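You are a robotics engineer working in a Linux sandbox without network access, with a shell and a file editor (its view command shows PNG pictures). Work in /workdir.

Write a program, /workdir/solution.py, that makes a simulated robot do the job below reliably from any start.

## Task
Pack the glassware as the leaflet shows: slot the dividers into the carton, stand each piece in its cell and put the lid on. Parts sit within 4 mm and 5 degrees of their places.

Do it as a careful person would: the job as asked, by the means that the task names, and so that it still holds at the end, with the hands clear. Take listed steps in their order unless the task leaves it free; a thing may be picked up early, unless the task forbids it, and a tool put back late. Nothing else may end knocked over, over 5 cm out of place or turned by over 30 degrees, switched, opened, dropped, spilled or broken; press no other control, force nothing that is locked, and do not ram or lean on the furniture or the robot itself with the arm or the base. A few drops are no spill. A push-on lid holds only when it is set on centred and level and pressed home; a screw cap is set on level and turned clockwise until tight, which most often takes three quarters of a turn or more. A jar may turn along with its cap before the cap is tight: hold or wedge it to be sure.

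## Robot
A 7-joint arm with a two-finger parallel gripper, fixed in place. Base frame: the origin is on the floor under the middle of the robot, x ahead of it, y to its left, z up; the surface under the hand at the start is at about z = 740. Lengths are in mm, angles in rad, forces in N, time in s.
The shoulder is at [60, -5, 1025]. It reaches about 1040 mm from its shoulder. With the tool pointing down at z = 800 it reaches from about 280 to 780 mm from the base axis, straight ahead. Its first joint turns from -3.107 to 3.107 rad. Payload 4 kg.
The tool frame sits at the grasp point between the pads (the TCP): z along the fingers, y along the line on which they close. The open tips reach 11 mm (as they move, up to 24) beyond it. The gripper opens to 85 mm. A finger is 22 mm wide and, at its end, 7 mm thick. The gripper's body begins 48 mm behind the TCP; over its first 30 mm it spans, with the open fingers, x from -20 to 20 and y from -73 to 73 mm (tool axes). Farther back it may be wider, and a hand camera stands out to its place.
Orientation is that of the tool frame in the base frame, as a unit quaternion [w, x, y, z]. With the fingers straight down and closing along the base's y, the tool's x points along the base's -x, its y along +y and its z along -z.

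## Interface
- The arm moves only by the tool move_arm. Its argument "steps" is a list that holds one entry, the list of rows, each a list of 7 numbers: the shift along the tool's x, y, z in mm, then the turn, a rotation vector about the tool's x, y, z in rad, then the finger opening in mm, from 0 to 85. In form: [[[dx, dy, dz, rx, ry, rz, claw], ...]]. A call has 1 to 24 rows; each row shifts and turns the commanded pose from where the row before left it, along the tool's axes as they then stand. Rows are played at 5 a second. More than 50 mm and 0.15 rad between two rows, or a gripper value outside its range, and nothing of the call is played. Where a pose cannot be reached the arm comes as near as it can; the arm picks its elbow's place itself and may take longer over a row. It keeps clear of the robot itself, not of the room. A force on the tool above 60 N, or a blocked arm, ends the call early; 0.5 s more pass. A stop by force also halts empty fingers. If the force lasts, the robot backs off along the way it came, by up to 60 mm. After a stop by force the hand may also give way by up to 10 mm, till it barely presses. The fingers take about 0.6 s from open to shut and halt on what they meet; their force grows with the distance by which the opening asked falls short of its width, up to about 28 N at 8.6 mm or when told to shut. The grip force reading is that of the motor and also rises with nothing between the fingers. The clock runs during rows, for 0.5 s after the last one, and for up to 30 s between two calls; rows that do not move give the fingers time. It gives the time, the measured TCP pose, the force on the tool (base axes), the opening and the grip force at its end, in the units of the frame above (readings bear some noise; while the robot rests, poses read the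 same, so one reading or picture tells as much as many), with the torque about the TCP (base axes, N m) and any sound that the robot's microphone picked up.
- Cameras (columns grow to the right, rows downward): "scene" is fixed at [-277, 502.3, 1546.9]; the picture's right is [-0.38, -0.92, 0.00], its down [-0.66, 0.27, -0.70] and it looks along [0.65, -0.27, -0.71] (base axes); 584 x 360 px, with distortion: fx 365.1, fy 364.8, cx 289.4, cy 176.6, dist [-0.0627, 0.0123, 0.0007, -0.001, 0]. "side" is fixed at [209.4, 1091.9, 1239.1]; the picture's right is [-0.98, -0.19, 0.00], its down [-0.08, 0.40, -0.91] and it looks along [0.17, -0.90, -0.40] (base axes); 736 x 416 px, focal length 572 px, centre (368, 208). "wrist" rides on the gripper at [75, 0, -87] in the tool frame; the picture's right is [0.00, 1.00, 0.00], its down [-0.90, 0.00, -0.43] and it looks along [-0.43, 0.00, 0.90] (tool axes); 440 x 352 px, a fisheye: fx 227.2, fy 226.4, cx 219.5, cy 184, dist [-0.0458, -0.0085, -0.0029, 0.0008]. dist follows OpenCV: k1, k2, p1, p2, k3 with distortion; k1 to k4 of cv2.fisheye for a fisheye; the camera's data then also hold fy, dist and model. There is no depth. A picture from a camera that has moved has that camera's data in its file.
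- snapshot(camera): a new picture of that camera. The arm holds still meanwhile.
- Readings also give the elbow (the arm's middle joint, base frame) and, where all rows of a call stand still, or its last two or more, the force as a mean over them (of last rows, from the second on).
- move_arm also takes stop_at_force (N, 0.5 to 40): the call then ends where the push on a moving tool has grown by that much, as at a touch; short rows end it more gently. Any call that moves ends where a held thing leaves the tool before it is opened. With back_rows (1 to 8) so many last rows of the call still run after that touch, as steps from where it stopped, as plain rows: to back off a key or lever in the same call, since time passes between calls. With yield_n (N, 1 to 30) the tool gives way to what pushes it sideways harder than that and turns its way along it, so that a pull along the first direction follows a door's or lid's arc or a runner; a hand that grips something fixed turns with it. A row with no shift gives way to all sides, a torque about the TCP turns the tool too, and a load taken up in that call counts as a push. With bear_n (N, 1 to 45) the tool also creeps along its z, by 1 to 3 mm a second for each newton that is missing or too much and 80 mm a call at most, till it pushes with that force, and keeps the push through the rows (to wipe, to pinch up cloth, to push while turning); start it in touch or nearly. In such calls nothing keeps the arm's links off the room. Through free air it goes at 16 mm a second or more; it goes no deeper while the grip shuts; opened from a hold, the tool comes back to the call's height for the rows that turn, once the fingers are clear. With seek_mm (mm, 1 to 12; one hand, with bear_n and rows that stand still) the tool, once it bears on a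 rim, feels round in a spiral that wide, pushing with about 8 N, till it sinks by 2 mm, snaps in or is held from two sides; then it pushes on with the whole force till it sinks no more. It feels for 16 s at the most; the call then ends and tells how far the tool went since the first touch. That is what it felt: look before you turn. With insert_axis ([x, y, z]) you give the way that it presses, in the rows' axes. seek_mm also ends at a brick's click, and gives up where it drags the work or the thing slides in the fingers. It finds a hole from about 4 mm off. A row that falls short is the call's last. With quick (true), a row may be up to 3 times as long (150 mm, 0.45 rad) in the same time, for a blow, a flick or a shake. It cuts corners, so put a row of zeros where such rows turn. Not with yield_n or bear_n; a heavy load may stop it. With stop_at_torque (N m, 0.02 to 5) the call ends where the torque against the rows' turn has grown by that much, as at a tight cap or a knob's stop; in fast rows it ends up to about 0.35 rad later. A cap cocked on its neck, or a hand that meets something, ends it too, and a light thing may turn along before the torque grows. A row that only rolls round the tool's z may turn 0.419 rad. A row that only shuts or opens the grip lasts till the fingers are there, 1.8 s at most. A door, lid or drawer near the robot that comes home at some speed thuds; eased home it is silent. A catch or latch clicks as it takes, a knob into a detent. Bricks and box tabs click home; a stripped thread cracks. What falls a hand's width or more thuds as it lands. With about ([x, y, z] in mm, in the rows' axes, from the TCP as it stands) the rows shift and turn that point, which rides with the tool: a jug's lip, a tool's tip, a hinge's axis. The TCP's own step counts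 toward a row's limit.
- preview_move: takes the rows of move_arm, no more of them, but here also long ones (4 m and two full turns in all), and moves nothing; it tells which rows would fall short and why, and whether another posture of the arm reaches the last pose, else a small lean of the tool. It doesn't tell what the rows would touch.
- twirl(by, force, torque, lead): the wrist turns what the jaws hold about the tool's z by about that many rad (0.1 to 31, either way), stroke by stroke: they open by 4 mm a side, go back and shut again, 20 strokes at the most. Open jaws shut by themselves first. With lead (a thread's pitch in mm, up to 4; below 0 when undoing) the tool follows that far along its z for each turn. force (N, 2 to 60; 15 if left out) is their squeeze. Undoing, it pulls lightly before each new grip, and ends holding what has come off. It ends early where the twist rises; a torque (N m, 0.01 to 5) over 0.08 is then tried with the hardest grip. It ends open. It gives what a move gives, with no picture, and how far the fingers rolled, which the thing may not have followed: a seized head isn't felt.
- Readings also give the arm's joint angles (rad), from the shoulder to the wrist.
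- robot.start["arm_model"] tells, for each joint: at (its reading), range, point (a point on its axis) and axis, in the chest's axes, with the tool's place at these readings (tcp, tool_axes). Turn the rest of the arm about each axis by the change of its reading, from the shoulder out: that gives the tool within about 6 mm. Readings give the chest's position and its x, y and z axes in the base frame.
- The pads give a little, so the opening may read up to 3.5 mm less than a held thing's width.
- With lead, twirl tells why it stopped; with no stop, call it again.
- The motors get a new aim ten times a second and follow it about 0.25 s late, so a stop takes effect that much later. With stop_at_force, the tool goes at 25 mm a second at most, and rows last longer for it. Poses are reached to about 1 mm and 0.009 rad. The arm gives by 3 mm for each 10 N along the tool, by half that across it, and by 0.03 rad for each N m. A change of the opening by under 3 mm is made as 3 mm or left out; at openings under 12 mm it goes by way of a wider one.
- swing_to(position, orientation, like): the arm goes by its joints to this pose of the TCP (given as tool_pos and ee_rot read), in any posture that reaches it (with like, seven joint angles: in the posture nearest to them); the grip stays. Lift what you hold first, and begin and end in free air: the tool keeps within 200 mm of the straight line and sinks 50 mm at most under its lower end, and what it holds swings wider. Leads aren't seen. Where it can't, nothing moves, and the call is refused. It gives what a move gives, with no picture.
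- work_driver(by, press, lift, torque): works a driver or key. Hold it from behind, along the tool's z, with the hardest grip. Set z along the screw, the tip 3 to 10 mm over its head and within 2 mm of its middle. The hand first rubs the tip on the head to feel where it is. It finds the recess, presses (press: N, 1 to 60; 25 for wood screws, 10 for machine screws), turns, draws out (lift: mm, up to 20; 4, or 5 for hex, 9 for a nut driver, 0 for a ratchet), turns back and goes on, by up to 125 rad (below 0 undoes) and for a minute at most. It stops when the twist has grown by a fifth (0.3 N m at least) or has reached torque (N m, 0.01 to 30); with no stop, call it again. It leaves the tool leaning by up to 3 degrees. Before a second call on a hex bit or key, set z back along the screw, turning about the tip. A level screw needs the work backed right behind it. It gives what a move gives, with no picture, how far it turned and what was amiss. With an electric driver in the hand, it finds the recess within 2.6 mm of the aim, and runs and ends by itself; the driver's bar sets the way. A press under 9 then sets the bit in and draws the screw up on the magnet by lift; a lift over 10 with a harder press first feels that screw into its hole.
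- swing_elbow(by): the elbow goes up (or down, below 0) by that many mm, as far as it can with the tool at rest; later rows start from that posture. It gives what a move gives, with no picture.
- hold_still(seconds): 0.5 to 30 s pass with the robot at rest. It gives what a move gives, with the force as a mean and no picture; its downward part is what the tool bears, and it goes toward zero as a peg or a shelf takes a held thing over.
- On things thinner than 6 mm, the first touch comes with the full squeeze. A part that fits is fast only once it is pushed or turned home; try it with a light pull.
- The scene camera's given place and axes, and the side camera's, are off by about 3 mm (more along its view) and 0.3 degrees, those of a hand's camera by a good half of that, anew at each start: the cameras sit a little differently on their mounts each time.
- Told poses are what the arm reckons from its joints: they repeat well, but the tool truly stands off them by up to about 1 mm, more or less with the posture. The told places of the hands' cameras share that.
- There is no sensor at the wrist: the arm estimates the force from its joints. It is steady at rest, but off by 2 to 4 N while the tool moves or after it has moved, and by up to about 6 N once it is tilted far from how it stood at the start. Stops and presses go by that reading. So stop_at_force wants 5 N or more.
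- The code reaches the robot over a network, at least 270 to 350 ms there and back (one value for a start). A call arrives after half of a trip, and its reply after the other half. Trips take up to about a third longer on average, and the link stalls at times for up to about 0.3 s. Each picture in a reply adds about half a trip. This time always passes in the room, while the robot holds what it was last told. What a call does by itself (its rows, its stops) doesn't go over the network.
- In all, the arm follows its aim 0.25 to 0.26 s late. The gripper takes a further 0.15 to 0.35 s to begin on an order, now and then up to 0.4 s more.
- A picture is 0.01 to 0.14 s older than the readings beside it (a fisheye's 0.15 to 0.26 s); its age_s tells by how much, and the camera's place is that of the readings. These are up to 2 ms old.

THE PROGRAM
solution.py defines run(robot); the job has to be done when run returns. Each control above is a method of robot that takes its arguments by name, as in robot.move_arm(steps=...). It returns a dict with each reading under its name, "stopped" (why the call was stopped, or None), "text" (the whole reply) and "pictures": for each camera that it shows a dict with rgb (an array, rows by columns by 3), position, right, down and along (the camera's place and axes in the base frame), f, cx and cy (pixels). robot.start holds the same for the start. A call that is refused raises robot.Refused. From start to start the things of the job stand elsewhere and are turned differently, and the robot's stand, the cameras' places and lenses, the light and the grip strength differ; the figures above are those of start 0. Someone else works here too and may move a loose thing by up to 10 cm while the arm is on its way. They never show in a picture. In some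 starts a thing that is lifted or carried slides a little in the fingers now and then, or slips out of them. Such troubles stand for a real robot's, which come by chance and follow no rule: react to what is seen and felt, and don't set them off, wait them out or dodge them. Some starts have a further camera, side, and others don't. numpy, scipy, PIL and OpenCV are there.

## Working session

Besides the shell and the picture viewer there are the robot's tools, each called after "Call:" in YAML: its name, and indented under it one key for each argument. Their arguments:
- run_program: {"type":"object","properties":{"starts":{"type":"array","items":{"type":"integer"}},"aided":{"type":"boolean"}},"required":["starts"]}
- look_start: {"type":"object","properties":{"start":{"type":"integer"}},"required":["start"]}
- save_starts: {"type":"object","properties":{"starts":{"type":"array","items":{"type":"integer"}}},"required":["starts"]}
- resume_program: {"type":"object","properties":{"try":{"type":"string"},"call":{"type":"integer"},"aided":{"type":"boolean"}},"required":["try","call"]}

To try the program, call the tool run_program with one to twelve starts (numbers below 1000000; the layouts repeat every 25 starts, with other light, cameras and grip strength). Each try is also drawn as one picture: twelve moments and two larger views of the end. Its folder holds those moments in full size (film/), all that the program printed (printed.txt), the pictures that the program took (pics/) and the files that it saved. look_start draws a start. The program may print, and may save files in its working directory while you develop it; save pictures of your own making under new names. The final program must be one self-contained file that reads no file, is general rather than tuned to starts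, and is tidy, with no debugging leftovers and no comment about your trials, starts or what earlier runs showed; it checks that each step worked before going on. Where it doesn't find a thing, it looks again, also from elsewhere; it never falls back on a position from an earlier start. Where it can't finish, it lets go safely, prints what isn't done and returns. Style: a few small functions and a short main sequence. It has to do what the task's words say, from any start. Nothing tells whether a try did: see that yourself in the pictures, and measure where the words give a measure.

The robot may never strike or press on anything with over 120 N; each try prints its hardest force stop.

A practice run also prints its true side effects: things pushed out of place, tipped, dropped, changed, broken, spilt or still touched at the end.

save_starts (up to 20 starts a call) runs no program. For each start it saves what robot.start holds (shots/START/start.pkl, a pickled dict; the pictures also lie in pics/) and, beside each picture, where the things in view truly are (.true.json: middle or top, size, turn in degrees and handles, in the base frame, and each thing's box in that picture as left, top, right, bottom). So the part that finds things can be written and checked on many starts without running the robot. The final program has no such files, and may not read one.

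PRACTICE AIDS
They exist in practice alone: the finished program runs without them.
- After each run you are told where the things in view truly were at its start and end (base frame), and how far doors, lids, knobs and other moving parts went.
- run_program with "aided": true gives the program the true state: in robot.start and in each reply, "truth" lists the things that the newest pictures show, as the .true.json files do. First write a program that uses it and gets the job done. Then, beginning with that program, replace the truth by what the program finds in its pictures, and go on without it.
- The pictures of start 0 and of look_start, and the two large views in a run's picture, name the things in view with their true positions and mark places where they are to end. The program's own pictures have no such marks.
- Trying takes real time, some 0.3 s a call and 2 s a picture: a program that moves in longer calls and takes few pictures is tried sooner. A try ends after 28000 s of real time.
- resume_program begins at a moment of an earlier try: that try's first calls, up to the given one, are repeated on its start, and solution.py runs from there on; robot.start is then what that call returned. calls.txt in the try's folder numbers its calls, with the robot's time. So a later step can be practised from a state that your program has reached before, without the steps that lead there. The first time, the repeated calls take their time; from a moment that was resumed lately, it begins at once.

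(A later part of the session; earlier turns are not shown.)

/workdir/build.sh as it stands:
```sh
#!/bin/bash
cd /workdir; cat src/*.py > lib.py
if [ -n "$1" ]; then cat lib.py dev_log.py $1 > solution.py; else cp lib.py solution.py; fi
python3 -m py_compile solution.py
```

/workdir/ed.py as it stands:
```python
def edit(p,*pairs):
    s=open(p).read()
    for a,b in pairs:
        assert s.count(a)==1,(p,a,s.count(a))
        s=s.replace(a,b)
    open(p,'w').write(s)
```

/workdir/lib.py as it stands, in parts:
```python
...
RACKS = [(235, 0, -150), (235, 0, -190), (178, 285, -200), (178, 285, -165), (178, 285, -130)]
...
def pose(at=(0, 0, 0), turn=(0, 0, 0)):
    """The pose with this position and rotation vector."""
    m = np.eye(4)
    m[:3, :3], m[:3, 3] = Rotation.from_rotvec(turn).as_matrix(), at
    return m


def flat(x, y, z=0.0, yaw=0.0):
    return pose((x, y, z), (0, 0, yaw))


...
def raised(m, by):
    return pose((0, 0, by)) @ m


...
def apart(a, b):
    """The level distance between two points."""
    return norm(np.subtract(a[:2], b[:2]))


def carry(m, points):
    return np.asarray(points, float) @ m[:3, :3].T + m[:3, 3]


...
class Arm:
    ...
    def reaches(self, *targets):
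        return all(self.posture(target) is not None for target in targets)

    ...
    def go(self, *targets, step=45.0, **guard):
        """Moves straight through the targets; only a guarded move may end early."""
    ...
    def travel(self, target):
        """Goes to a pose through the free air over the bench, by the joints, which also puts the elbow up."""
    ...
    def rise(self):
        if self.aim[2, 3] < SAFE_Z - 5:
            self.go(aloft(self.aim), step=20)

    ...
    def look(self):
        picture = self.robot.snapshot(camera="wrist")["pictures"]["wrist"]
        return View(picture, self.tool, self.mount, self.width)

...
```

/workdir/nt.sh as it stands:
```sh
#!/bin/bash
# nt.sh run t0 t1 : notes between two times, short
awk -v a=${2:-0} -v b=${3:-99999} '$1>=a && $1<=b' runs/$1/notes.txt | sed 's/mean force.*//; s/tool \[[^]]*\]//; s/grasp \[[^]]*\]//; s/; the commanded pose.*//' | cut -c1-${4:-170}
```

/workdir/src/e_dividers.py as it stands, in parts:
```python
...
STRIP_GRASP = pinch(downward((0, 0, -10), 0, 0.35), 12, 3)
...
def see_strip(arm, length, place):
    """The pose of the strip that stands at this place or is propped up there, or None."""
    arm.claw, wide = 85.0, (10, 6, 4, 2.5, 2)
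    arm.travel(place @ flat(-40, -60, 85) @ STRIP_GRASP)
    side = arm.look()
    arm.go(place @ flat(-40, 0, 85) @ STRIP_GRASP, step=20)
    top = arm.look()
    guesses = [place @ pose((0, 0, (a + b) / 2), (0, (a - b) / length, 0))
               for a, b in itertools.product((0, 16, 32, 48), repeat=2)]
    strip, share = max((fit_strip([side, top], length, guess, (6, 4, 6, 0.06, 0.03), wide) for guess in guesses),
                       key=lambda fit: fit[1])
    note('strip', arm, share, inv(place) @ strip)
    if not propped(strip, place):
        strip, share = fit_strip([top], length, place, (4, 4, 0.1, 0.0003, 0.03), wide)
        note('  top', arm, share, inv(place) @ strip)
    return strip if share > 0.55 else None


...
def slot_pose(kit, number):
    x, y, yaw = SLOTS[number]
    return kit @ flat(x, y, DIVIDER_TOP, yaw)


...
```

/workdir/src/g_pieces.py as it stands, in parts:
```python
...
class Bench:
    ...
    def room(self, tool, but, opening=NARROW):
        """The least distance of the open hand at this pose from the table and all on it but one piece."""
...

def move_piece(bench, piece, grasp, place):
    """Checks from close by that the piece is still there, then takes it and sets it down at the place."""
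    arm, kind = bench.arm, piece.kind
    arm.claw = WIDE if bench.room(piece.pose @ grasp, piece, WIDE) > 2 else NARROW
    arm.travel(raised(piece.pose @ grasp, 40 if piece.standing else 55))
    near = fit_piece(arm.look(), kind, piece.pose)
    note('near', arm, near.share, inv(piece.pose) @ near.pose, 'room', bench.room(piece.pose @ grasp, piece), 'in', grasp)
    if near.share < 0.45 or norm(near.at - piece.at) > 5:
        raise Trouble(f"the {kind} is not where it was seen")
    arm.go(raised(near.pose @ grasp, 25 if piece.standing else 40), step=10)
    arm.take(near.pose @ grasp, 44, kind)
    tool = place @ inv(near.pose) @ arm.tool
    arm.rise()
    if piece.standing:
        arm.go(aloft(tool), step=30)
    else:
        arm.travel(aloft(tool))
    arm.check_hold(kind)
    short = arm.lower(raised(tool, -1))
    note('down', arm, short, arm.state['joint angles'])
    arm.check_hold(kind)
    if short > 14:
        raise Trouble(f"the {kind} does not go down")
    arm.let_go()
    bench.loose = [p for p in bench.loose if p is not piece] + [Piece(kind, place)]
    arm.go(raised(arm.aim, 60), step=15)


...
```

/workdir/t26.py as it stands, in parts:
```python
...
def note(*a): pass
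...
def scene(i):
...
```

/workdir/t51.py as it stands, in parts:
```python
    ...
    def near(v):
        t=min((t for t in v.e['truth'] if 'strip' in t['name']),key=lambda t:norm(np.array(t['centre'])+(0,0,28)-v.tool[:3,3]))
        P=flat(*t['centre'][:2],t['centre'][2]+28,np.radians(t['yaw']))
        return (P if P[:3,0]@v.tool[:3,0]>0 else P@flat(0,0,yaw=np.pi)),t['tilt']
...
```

Call:
run_program:
  starts: [2015,2003,2013,1024]

```text
start 2015: the program ran to its end; ended at 217 s after 133 calls; force stops 0; side effects: none; picture: runs/019_start2015/film.png
truly, at the start (base frame, mm): long divider strip middle [330.0, -170.0, 782.0], turned -90.0 degrees; long divider strip middle [370.0, -170.0, 782.0], turned -90.0 degrees; short divider strip middle [320.0, -455.0, 782.0], turned -90.0 degrees; short divider strip middle [355.0, -455.0, 782.0], turned -90.0 degrees; short divider strip middle [390.0, -455.0, 782.0], turned -90.0 degrees; small beaker middle [345.0, 25.0, 792.0], turned -90.0 degrees; small beaker middle [431.0, 2.0, 792.0], turned -128.0 degrees; small beaker middle [512.0, 34.0, 792.0], turned 121.0 degrees; small beaker middle [603.0, 36.0, 792.0], turned 171.0 degrees; cordial glass middle [387.0, 336.0, 762.0], turned 177.0 degrees; cordial glass middle [425.0, 105.0, 792.0], turned -90.0 degrees; cordial glass middle [505.0, 105.0, 792.0], turned -90.0 degrees; cordial glass middle [585.0, 105.0, 792.0], turned -90.0 degrees; spice jar middle [452.0, 252.0, 792.0], turned 82.0 degrees; spice jar middle [425.0, 185.0, 792.0], turned -90.0 degrees; spice jar middle [534.0, 199.0, 792.0], turned 53.0 degrees
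truly, at the end (base frame, mm): long divider strip middle [330.0, -170.0, 782.0], turned -90.0 degrees; long divider strip middle [550.0, -170.0, 786.0], turned -90.0 degrees; short divider strip middle [320.0, -455.0, 782.0], turned -90.0 degrees; short divider strip middle [355.0, -455.0, 782.0], turned -90.0 degrees; short divider strip middle [390.0, -455.0, 782.0], turned -90.0 degrees; small beaker middle [345.0, 25.0, 792.0], turned -90.0 degrees; small beaker middle [431.0, 2.0, 792.0], turned -128.0 degrees; small beaker middle [512.0, 34.0, 792.0], turned 121.0 degrees; small beaker middle [603.0, 36.0, 792.0], turned 171.0 degrees; cordial glass middle [387.0, 336.0, 762.0], turned 177.0 degrees; cordial glass middle [425.0, 105.0, 792.0], turned -90.0 degrees; cordial glass middle [505.0, 105.0, 792.0], turned -90.0 degrees; cordial glass middle [585.0, 105.0, 792.0], turned -90.0 degrees; spice jar middle [452.0, 252.0, 792.0], turned 82.0 degrees; spice jar middle [425.0, 185.0, 792.0], turned -90.0 degrees; spice jar middle [534.0, 199.0, 792.0], turned 53.0 degrees
90 divider 1 the divider is not down in its grooves
165 divider 1 the divider is not down in its grooves
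211 divider 2 a place is out of reach
214 divider 2 a place is out of reach
214 divider 2 a place is out of reach
214 divider 2 a place is out of reach
214 divider 2 a place is out of reach
214 divider 2 a place is out of reach
Stopped because a place is out of reach. Not done: divider 2, divider 3, divider 4, divider 5, finding the pieces, jar 1, jar 2, jar 3, jar 4, glass 1, glass 2, glass 3, glass 4, beaker 1, beaker 2, beaker 3, beaker 4, checking the cells, the lid

start 2003: the program ran to its end; ended at 497 s after 274 calls; force stops 0; side effects: none; picture: runs/019_start2003/film.png
truly, at the start (base frame, mm): long divider strip middle [530.0, 78.0, 782.0], turned -45.0 degrees; long divider strip middle [559.0, 106.0, 782.0], turned -45.0 degrees; short divider strip middle [725.0, -131.0, 782.0], turned -45.0 degrees; short divider strip middle [750.0, -106.0, 782.0], turned -45.0 degrees; short divider strip middle [774.0, -81.0, 782.0], turned -45.0 degrees; small beaker middle [425.0, 220.0, 792.0], turned 63.0 degrees; small beaker middle [460.0, 283.0, 792.0], turned -45.0 degrees; small beaker middle [507.0, 343.0, 792.0], turned -91.0 degrees; small beaker middle [573.0, 396.0, 792.0], turned -45.0 degrees; cordial glass middle [233.0, 344.0, 792.0], turned -103.0 degrees; cordial glass middle [403.0, 339.0, 792.0], turned -45.0 degrees; cordial glass middle [344.0, 407.0, 792.0], turned -136.0 degrees; cordial glass middle [516.0, 453.0, 792.0], turned -45.0 degrees; spice jar middle [239.0, 503.0, 762.0], turned -132.0 degrees; spice jar middle [594.0, 553.0, 762.0], turned 135.0 degrees; spice jar middle [448.0, 429.0, 792.0], turned -158.0 degrees
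truly, at the end (base frame, mm): long divider strip middle [645.0, 190.0, 786.0], turned -45.0 degrees; long divider strip middle [685.0, 230.0, 786.0], turned -45.0 degrees; short divider strip middle [665.0, 210.0, 786.0], turned 45.0 degrees; short divider strip middle [624.0, 251.0, 786.0], turned 45.0 degrees; short divider strip middle [705.0, 170.0, 786.0], turned 45.0 degrees; small beaker middle [425.0, 220.0, 792.0], turned 63.0 degrees; small beaker middle [460.0, 283.0, 792.0], turned -45.0 degrees; small beaker middle [507.0, 343.0, 792.0], turned -91.0 degrees; small beaker middle [573.0, 396.0, 792.0], turned -45.0 degrees; cordial glass middle [233.0, 344.0, 792.0], turned -103.0 degrees; cordial glass middle [403.0, 339.0, 792.0], turned -45.0 degrees; cordial glass middle [344.0, 407.0, 792.0], turned -136.0 degrees; cordial glass middle [516.0, 452.0, 792.0], turned -45.0 degrees; spice jar middle [239.0, 503.0, 762.0], turned -132.0 degrees; spice jar middle [594.0, 553.0, 762.0], turned 135.0 degrees; spice jar middle [448.0, 429.0, 792.0], turned -158.0 degrees
88 divider 1 the divider is not down in its grooves
197 divider 2 the arm was stopped on its way
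434 divider 5 the divider does not go into its grooves

start 2013: the program ran to its end; ended at 428 s after 233 calls; force stops 0; side effects: none; picture: runs/019_start2013/film.png
truly, at the start (base frame, mm): long divider strip middle [530.0, 7.0, 782.0], turned -45.0 degrees; long divider strip middle [559.0, 35.0, 782.0], turned -45.0 degrees; short divider strip middle [725.0, -202.0, 782.0], turned -45.0 degrees; short divider strip middle [750.0, -177.0, 782.0], turned -45.0 degrees; short divider strip middle [774.0, -152.0, 782.0], turned -45.0 degrees; small beaker middle [420.0, 134.0, 792.0], turned -133.0 degrees; small beaker middle [473.0, 200.0, 792.0], turned -153.0 degrees; small beaker middle [516.0, 269.0, 792.0], turned -45.0 degrees; small beaker middle [573.0, 325.0, 792.0], turned -45.0 degrees; cordial glass middle [231.0, 311.0, 792.0], turned -167.0 degrees; cordial glass middle [411.0, 255.0, 792.0], turned 59.0 degrees; cordial glass middle [460.0, 325.0, 792.0], turned -45.0 degrees; cordial glass middle [539.0, 385.0, 792.0], turned -150.0 degrees; spice jar middle [314.0, 508.0, 762.0], turned -133.0 degrees; spice jar middle [346.0, 325.0, 792.0], turned -45.0 degrees; spice jar middle [411.0, 361.0, 792.0], turned 140.0 degrees
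truly, at the end (base frame, mm): long divider strip middle [644.0, 122.0, 786.0], turned -45.0 degrees; long divider strip middle [685.0, 163.0, 786.0], turned -45.0 degrees; short divider strip middle [665.0, 143.0, 786.0], turned 45.0 degrees; short divider strip middle [624.0, 183.0, 786.0], turned 45.0 degrees; short divider strip middle [705.0, 102.0, 786.0], turned 45.0 degrees; small beaker middle [420.0, 134.0, 792.0], turned -133.0 degrees; small beaker middle [473.0, 200.0, 792.0], turned -153.0 degrees; small beaker middle [516.0, 269.0, 792.0], turned -45.0 degrees; small beaker middle [573.0, 325.0, 792.0], turned -45.0 degrees; cordial glass middle [231.0, 311.0, 792.0], turned -167.0 degrees; cordial glass middle [411.0, 255.0, 792.0], turned 60.0 degrees; cordial glass middle [460.0, 325.0, 792.0], turned -45.0 degrees; cordial glass middle [539.0, 385.0, 792.0], turned -150.0 degrees; spice jar middle [314.0, 508.0, 762.0], turned -133.0 degrees; spice jar middle [347.0, 325.0, 792.0], turned -45.0 degrees; spice jar middle [411.0, 361.0, 792.0], turned 140.0 degrees
80 divider 1 the divider is not down in its grooves
242 divider 3 the divider does not go into its grooves

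start 1024: the program ran to its end; ended at 136 s after 80 calls; force stops 0; side effects: none; picture: runs/019_start1024/film.png
truly, at the start (base frame, mm): long divider strip middle [330.0, -220.0, 782.0], turned -90.0 degrees; long divider strip middle [370.0, -220.0, 782.0], turned -90.0 degrees; short divider strip middle [320.0, -505.0, 782.0], turned -90.0 degrees; short divider strip middle [355.0, -505.0, 782.0], turned -90.0 degrees; short divider strip middle [390.0, -505.0, 782.0], turned -90.0 degrees; small beaker middle [345.0, -25.0, 792.0], turned -90.0 degrees; small beaker middle [425.0, -25.0, 792.0], turned -90.0 degrees; small beaker middle [495.0, -42.0, 792.0], turned 11.0 degrees; small beaker middle [585.0, -25.0, 792.0], turned -90.0 degrees; cordial glass middle [335.0, 47.0, 792.0], turned 38.0 degrees; cordial glass middle [429.0, 44.0, 792.0], turned -19.0 degrees; cordial glass middle [505.0, 55.0, 792.0], turned -90.0 degrees; cordial glass middle [626.0, 72.0, 792.0], turned -18.0 degrees; spice jar middle [361.0, 169.0, 792.0], turned -160.0 degrees; spice jar middle [425.0, 135.0, 792.0], turned -90.0 degrees; spice jar middle [545.0, 134.0, 792.0], turned -101.0 degrees
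truly, at the end (base frame, mm): long divider strip middle [330.0, -220.0, 782.0], turned -90.0 degrees; long divider strip middle [549.0, -219.0, 786.0], turned -90.0 degrees; short divider strip middle [320.0, -505.0, 782.0], turned -90.0 degrees; short divider strip middle [355.0, -505.0, 782.0], turned -90.0 degrees; short divider strip middle [390.0, -505.0, 782.0], turned -90.0 degrees; small beaker middle [345.0, -25.0, 792.0], turned -90.0 degrees; small beaker middle [425.0, -25.0, 792.0], turned -90.0 degrees; small beaker middle [495.0, -42.0, 792.0], turned 11.0 degrees; small beaker middle [585.0, -25.0, 792.0], turned -90.0 degrees; cordial glass middle [335.0, 47.0, 792.0], turned 38.0 degrees; cordial glass middle [429.0, 44.0, 792.0], turned -19.0 degrees; cordial glass middle [505.0, 55.0, 792.0], turned -90.0 degrees; cordial glass middle [626.0, 72.0, 792.0], turned -18.0 degrees; spice jar middle [361.0, 169.0, 792.0], turned -160.0 degrees; spice jar middle [425.0, 135.0, 792.0], turned -90.0 degrees; spice jar middle [545.0, 134.0, 792.0], turned -101.0 degrees
84 divider 1 the divider is not down in its grooves
130 divider 2 a place is out of reach
133 divider 2 a place is out of reach
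133 divider 2 a place is out of reach
133 divider 2 a place is out of reach
133 divider 2 a place is out of reach
133 divider 2 a place is out of reach
Stopped because a place is out of reach. Not done: divider 2, divider 3, divider 4, divider 5, finding the pieces, jar 1, jar 2, jar 3, jar 4, glass 1, glass 2, glass 3, glass 4, beaker 1, beaker 2, beaker 3, beaker 4, checking the cells, the lid
```

```bash
cd /workdir && ./nt.sh 019_start2015 45 215 120 | grep -v carton; echo; ./nt.sh 019_start2003 190 500 120| grep -v carton; tail -8 o1.txt
```

```text
51 v7 strip 0.99 [0.4 -0.1 -0.5 | -0 8 2] F [-1.9, 1.3, -1.7] w 85.0
51 v7   top 1.00 [-0.2 -0.1 -0.0 | 0 0 2] F [-1.9, 1.3, -1.7] w 85.0
64 v9 hover 0.73 [3.5 0.0 0.0 | -0 -0 0] F [-0.5, -0.1, 0.1] w 2.7
71 v9 SHORT [2.4 -0.1 -9.1 | -3 6 6] stopped in row 2: the force on the tool changed by as much as was asked
72 v10 hover 0.73 [2.5 -0.1 0.0 | 0 -0 1] F [-0.6, -0.2, -2.9] w 2.7
82 v10 SHORT [9.7 0.9 -27.9 | -1 -3 -4] stopped in row 6: the force on the tool changed by as much as was asked
82 v10 down 29.58 F [0.1, 1.0, 1.2] w 2.7 stopped in row 6: the force on the tool changed by as much as was asked
90 v12 strip 0.96 [2.2 0.9 23.6 | 0 -220 -3] F [-1.6, 0.8, -0.7] w 85.0
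90 v13 TROUBLE the divider is not down in its grooves F [-1.6, 0.8, -0.7] w 85.0
99 v15 strip 0.19 [7.8 0.8 22.6 | -2 -299 69] F [-1.8, -0.5, -1.0] w 85.0
106 v17 strip 0.92 [1.9 0.7 23.3 | 0 -224 -3] F [-0.9, -0.4, -0.7] w 85.0
118 v19 hover 0.77 [0.4 -0.0 0.0 | -0 0 1] F [-0.2, -1.5, 0.4] w 2.7
125 v19 SHORT [2.2 -0.1 -5.5 | 2 -1 -2] stopped in row 2: the force on the tool changed by as much as was asked
126 v20 hover 0.77 [0.4 0.1 0.0 | 0 -0 -1] F [-0.8, 0.5, -2.3] w 2.7
134 v20 SHORT [2.9 -0.1 -4.8 | -2 -1 5] stopped in row 2: the force on the tool changed by as much as was asked
135 v21 hover 0.77 [0.2 -0.1 0.0 | -0 0 1] F [-0.8, 0.4, -1.7] w 2.7
143 v21 SHORT [0.8 -0.6 -5.7 | 0 6 -0] stopped in row 2: the force on the tool changed by as much as was asked
145 v22 hover 0.77 [0.4 0.0 0.0 | 0 0 -0] F [0.8, 0.6, -2.1] w 2.7
157 v22 SHORT [7.6 0.0 -25.2 | 2 4 -1] stopped in row 8: the force on the tool changed by as much as was asked
157 v22 down 26.31 F [-1.1, 1.0, -0.1] w 2.7 stopped in row 8: the force on the tool changed by as much as was asked
165 v24 strip 0.94 [-5.0 0.2 24.5 | 0 -184 -0] F [-0.8, -0.9, -1.6] w 84.6
165 v25 TROUBLE the divider is not down in its grooves F [-0.8, -0.9, -1.6] w 84.6
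174 v27 strip 0.16 [-0.9 -1.1 60.8 | 0 -81 -27] F [-2.1, -1.0, -1.4] w 85.0
181 v29 strip 0.94 [-4.8 0.3 24.5 | 0 -184 -0] F [-0.6, -1.0, -2.2] w 84.6
193 v31 hover 0.77 [-0.0 0.1 0.0 | 0 0 -0] F [2.0, 0.3, -0.6] w 2.7
203 v31 down 1.22 F [1.2, -0.6, 0.7] w 2.7
211 v33 strip 0.96 [-1.3 -0.1 0.4 | -0 1 -1] F [-2.0, -0.4, -3.0] w 85.0
211 v33   top 1.00 [-1.8 -0.1 -0.0 | 0 0 -1] F [-2.0, -0.4, -3.0] w 85.0
211 v33 == divider 2 F [-2.0, -0.4, -3.0] w 85.0
211 v34 TROUBLE a place is out of reach F [-2.0, -0.4, -3.0] w 85.0
214 v35 TROUBLE a place is out of reach F [-0.6, -0.6, -3.4] w 85.0
214 v36 TROUBLE a place is out of reach F [-0.6, -0.6, -3.4] w 85.0
214 v37 TROUBLE a place is out of reach F [-0.6, -0.6, -3.4] w 85.0
214 v38 TROUBLE a place is out of reach F [-0.6, -0.6, -3.4] w 85.0
214 v39 TROUBLE a place is out of reach F [-0.6, -0.6, -3.4] w 85.0

197 v27 SHORT [-13.9 0.7 37.0 | 1 -0 -2] stopped in row 5: the held thing left the tool
197 v28 TROUBLE the arm was stopped on its way F [1.5, -2.0, -1.0] w 0.0 stopped in row 5: the held thing left the tool
205 v30 strip 0.77 [-1.7 0.8 -1.1 | -0 4 3] F [0.5, -1.9, 1.0] w 85.2
205 v30   top 1.00 [-2.0 0.8 -0.0 | -0 0 3] F [0.5, -1.9, 1.0] w 85.2
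219 v32 hover 1.00 [-0.2 0.1 -0.0 | 0 -0 0] F [1.3, 0.8, 1.6] w 2.9
229 v32 down 2.17 F [0.8, -0.7, 3.4] w 2.9
238 v34 strip 0.83 [2.7 0.4 -1.3 | 0 3 3] F [1.7, -0.1, 0.4] w 85.2
238 v34   top 0.96 [-2.1 0.4 0.0 | -0 0 3] F [1.7, -0.1, 0.4] w 85.2
238 v34 == divider 3 F [1.7, -0.1, 0.4] w 85.2
246 v36 strip 0.77 [-2.0 0.5 -0.3 | 0 3 -0] F [0.0, -1.0, 0.0] w 85.2
246 v36   top 1.00 [-2.1 0.4 -0.0 | 0 -0 -0] F [0.0, -1.0, 0.0] w 85.2
261 v38 hover 1.00 [2.7 -0.2 0.0 | 0 -0 3] F [1.2, 1.0, 0.5] w 2.9
269 v38 SHORT [3.3 0.6 -4.8 | 4 -0 3] stopped in row 2: the force on the tool changed by as much as was asked
270 v39 hover 1.00 [2.7 0.0 0.0 | -0 -0 -0] F [1.7, 1.2, 0.9] w 2.9
279 v40 hover 1.00 [2.9 0.1 0.0 | 0 -0 -1] F [2.9, 1.3, 0.8] w 2.9
288 v41 hover 1.00 [1.7 -0.0 0.0 | -0 0 0] F [1.0, 0.7, -0.4] w 2.9
302 v41 down 6.21 F [5.8, 5.3, 3.6] w 2.9
311 v43 strip 0.98 [-1.8 -0.5 0.6 | 0 1 -1] F [2.4, -1.0, 0.5] w 85.2
311 v43   top 1.00 [-2.4 -0.5 -0.0 | 0 0 -1] F [2.4, -1.0, 0.5] w 85.2
311 v43 == divider 4 F [2.4, -1.0, 0.5] w 85.2
322 v45 strip 0.77 [-0.5 -0.0 0.5 | -0 4 1] F [1.1, -2.0, 0.9] w 85.2
322 v45   top 1.00 [-0.5 -0.1 -0.0 | 0 0 1] F [1.1, -2.0, 0.9] w 85.2
337 v47 hover 1.00 [-2.2 -0.1 -0.0 | 0 0 1] F [1.0, -0.7, -0.3] w 2.9
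347 v47 down 6.06 F [-1.6, 1.2, 8.8] w 2.9
357 v49 strip 0.98 [-1.7 -0.2 -0.8 | -0 2 1] F [0.5, 0.7, -1.0] w 85.2
357 v49   top 1.00 [-1.6 -0.2 -0.0 | -0 0 1] F [0.5, 0.7, -1.0] w 85.2
357 v49 == divider 5 F [0.5, 0.7, -1.0] w 85.2
363 v50 lid 0.95 [289.6 4.1 820.4 | -1 7 3138] F [1.3, 0.6, 0.1] w 85.2
371 v52 strip 0.80 [-0.7 -0.8 0.1 | -0 -3 -4] F [0.5, -2.7, -0.4] w 85.2
371 v52   top 1.00 [-0.5 -0.9 -0.0 | -0 0 -4] F [0.5, -2.7, -0.4] w 85.2
385 v54 hover 1.00 [0.6 -0.0 0.0 | 0 -0 0] F [2.1, 0.6, -0.4] w 2.9
392 v54 SHORT [3.4 -0.1 -5.3 | -3 1 1] stopped in row 2: the force on the tool changed by as much as was asked
394 v55 hover 1.00 [1.8 0.0 0.0 | 0 -0 -0] F [2.2, -0.5, -1.7] w 2.9
403 v56 hover 1.00 [2.4 0.0 0.0 | 0 -0 0] F [0.6, -0.1, -0.6] w 2.9
412 v57 hover 1.00 [1.3 -0.0 0.0 | 0 -0 -0] F [1.4, -1.1, 0.0] w 2.9
424 v58 hover 1.00 [1.3 0.0 0.0 | 0 0 -1] F [1.1, -1.3, -1.2] w 2.9
434 v58 SHORT [0.7 0.9 -4.5 | 2 -5 1] stopped in row 2: the force on the tool changed by as much as was asked
434 v59 TROUBLE the divider does not go into its grooves F [-0.2, -0.6, 0.9] w 2.9 stopped in row 2: the force on the to
447 v59 SHORT [3.5 0.3 -14.6 | 6 13 2] stopped in row 7: the force on the tool changed by as much as was asked
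456 v60 lid 0.97 [288.7 5.6 821.4 | -7 5 3140] F [1.8, -1.5, 0.2] w 84.7 
463 v62 strip 0.73 [-1.8 0.1 2.4 | -0 -4 -1] F [1.1, -0.9, 0.6] w 84.7
463 v62   top 1.00 [-2.3 0.1 0.0 | 0 0 -1] F [1.1, -0.9, 0.6] w 84.7
477 v64 hover 1.00 [-0.1 -0.1 0.0 | 0 -0 1] F [-0.3, 0.7, -1.1] w 2.9
488 v64 down 1.12 F [1.4, 0.4, 1.6] w 2.9
497 v66 strip 1.00 [-1.2 -0.3 1.2 | 0 1 -0] F [0.5, -1.2, 1.5] w 85.2
497 v66   top 1.00 [-1.4 -0.3 0.0 | 0 -0 -0] F [0.5, -1.2, 1.5] w 85.2
497 v66 == finding the pieces F [0.5, -1.2, 1.5] w 85.2
018_start2006 6 34 4 miss | false j(-354,66)0.95
018_start2008 6 36 2 miss | false
018_start2012 6 34 2 miss j_(-310,195)1.00 | false j_(-281,194)0.91
018_start2013 7 30 3 miss g(-426,-186)1.00 j_(-384,195)1.00 | false j_(-383,179)0.87
018_start2019 6 33 5 miss | false j(-353,64)1.00
018_start2022 6 31 5 miss | false j(-354,65)1.00
018_start2023 6 36 8 miss | false j(-358,46)0.97
[1230  218   13   38]
```

```bash
cd /workdir && python3 - <<'E'
from ed import edit
edit('src/e_dividers.py',('''    arm.claw, wide = 85.0, (10, 6, 4, 2.5, 2)
    arm.travel(place @ flat(-40, -60, 85) @ STRIP_GRASP)
    side = arm.look()
    arm.go(place @ flat(-40, 0, 85) @ STRIP_GRASP, step=20)
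''','''    right, above, left = (place @ flat(-40, aside, 85) @ STRIP_GRASP for aside in (-60, 0, 60))
    arm.claw, wide = 85.0, (10, 6, 4, 2.5, 2)
    arm.travel(right if arm.reaches(right) else left)
    side = arm.look()
    arm.go(above, step=20)
'''))
edit('src/g_pieces.py',('''def move_piece(bench, piece, grasp, place):
''','''def lift_piece(bench, piece):
    """Lifts the held piece; from near the table's edge it first comes inward as far as there is room."""
    arm, inward = bench.arm, None
    for step in np.arange(5, -150 - carry(inv(bench.kit), piece.at)[1], 5):
        shift = pose(bench.kit[:3, 1] * step + (0, 0, 10))
        spaces = [apart(carry(shift, piece.at), p.at) - 20 * (2 - p.standing - piece.standing)
                  for p in bench.loose if p is not piece]
        if min(spaces, default=np.inf) < 54 or bench.room(shift @ arm.aim, piece) < 6:
            break
        inward = shift @ arm.aim
    if inward is not None:
        note('  inward', arm, inv(bench.kit) @ arm.aim, inv(bench.kit) @ inward)
        arm.go(raised(arm.aim, 10), inward, step=10)
    arm.rise()


def move_piece(bench, piece, grasp, place):
'''),
('''    tool = place @ inv(near.pose) @ arm.tool
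    arm.rise()
''','''    tool = place @ inv(near.pose) @ arm.tool
    lift_piece(bench, piece)
'''))
E
./build.sh x_none.py; cat > t64.py <<'E'
exec(open('/workdir/t26.py').read().split("\nif __name__")[0])
for i in range(25):
    a,K,F=scene(i); o=[]
    for k,(l,x,y) in enumerate(RACKS):
        for P in (K@flat(x,y,810),slot_pose(K,k)):
            r=[a.reaches(P@flat(-40,s,85)@STRIP_GRASP) for s in (-60,0,60)]
            o.append('.' if all(r) else str([int(x) for x in r]))
    print(i,*o,[ (p.kind[0],p.standing,*carry(inv(K),p.at)[:2].round().astype(int).tolist()) for p in F.loose if carry(inv(K),p.at)[1]<-185])
E
python3 t64.py
```

```text
0 . . . . . . . . . . []
1 . . . . . . . . . . [('b', np.True_, -202, -210), ('j', np.True_, -402, -211)]
2 . [1, 1, 0] . . . . . . . . [('b', np.True_, -175, -203)]
3 . . . . . . . . . . [('g', np.True_, -398, -212)]
4 . . . . . . . . . . [('b', np.True_, -172, -215), ('j', np.False_, -510, -187)]
5 . . . . . . . . . . [('j', np.True_, -410, -211)]
6 . . . . . . . . . . [('b', np.True_, -194, -204), ('g', np.True_, -359, -212)]
7 . . [0, 1, 1] . . . . . . . []
8 . . . . . . . . . . [('b', np.True_, -195, -217), ('g', np.True_, -331, -193)]
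9 . . . . . . . . . . [('j', np.True_, -343, -201)]
10 . . . . . . . . . . [('b', np.True_, -209, -187)]
11 . [1, 1, 0] . . . . . . . . [('j', np.True_, -416, -207)]
12 . . . . . . . . . . []
13 . . . . . . . . . . [('g', np.True_, -427, -187)]
14 . . . . . . . . . . [('b', np.True_, -180, -210), ('j', np.True_, -403, -190)]
15 . . [0, 1, 1] . . . . . . . []
16 . . . . . . . . . . [('b', np.True_, -167, -204)]
17 . . . . . . . . . . [('j', np.True_, -268, -218)]
18 . . [0, 1, 1] . . . . . . . [('b', np.True_, -166, -219), ('j', np.True_, -374, -222)]
19 . . . . . . . . . . [('b', np.True_, -203, -200), ('j', np.True_, -362, -198)]
20 . . . . . . . . . . [('b', np.True_, -185, -206)]
21 . . . . . . . . . . [('g', np.True_, -280, -203), ('j', np.True_, -438, -223)]
22 . . . . . . . . . . [('b', np.True_, -184, -216), ('g', np.True_, -373, -214)]
23 . . . . . . . . . . []
24 . . [0, 1, 1] . . . . . . . []
```

```bash
cd /workdir && sed -i 's/step + (0, 0, 10))/step + (0, 0, 16))/; s/arm.go(raised(arm.aim, 10), inward/arm.go(raised(arm.aim, 16), inward/' src/g_pieces.py && ./build.sh x_none.py && grep -n "16)" src/g_pieces.py
```

```text
159:        shift = pose(bench.kit[:3, 1] * step + (0, 0, 16))
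167:        arm.go(raised(arm.aim, 16), inward, step=10)
```

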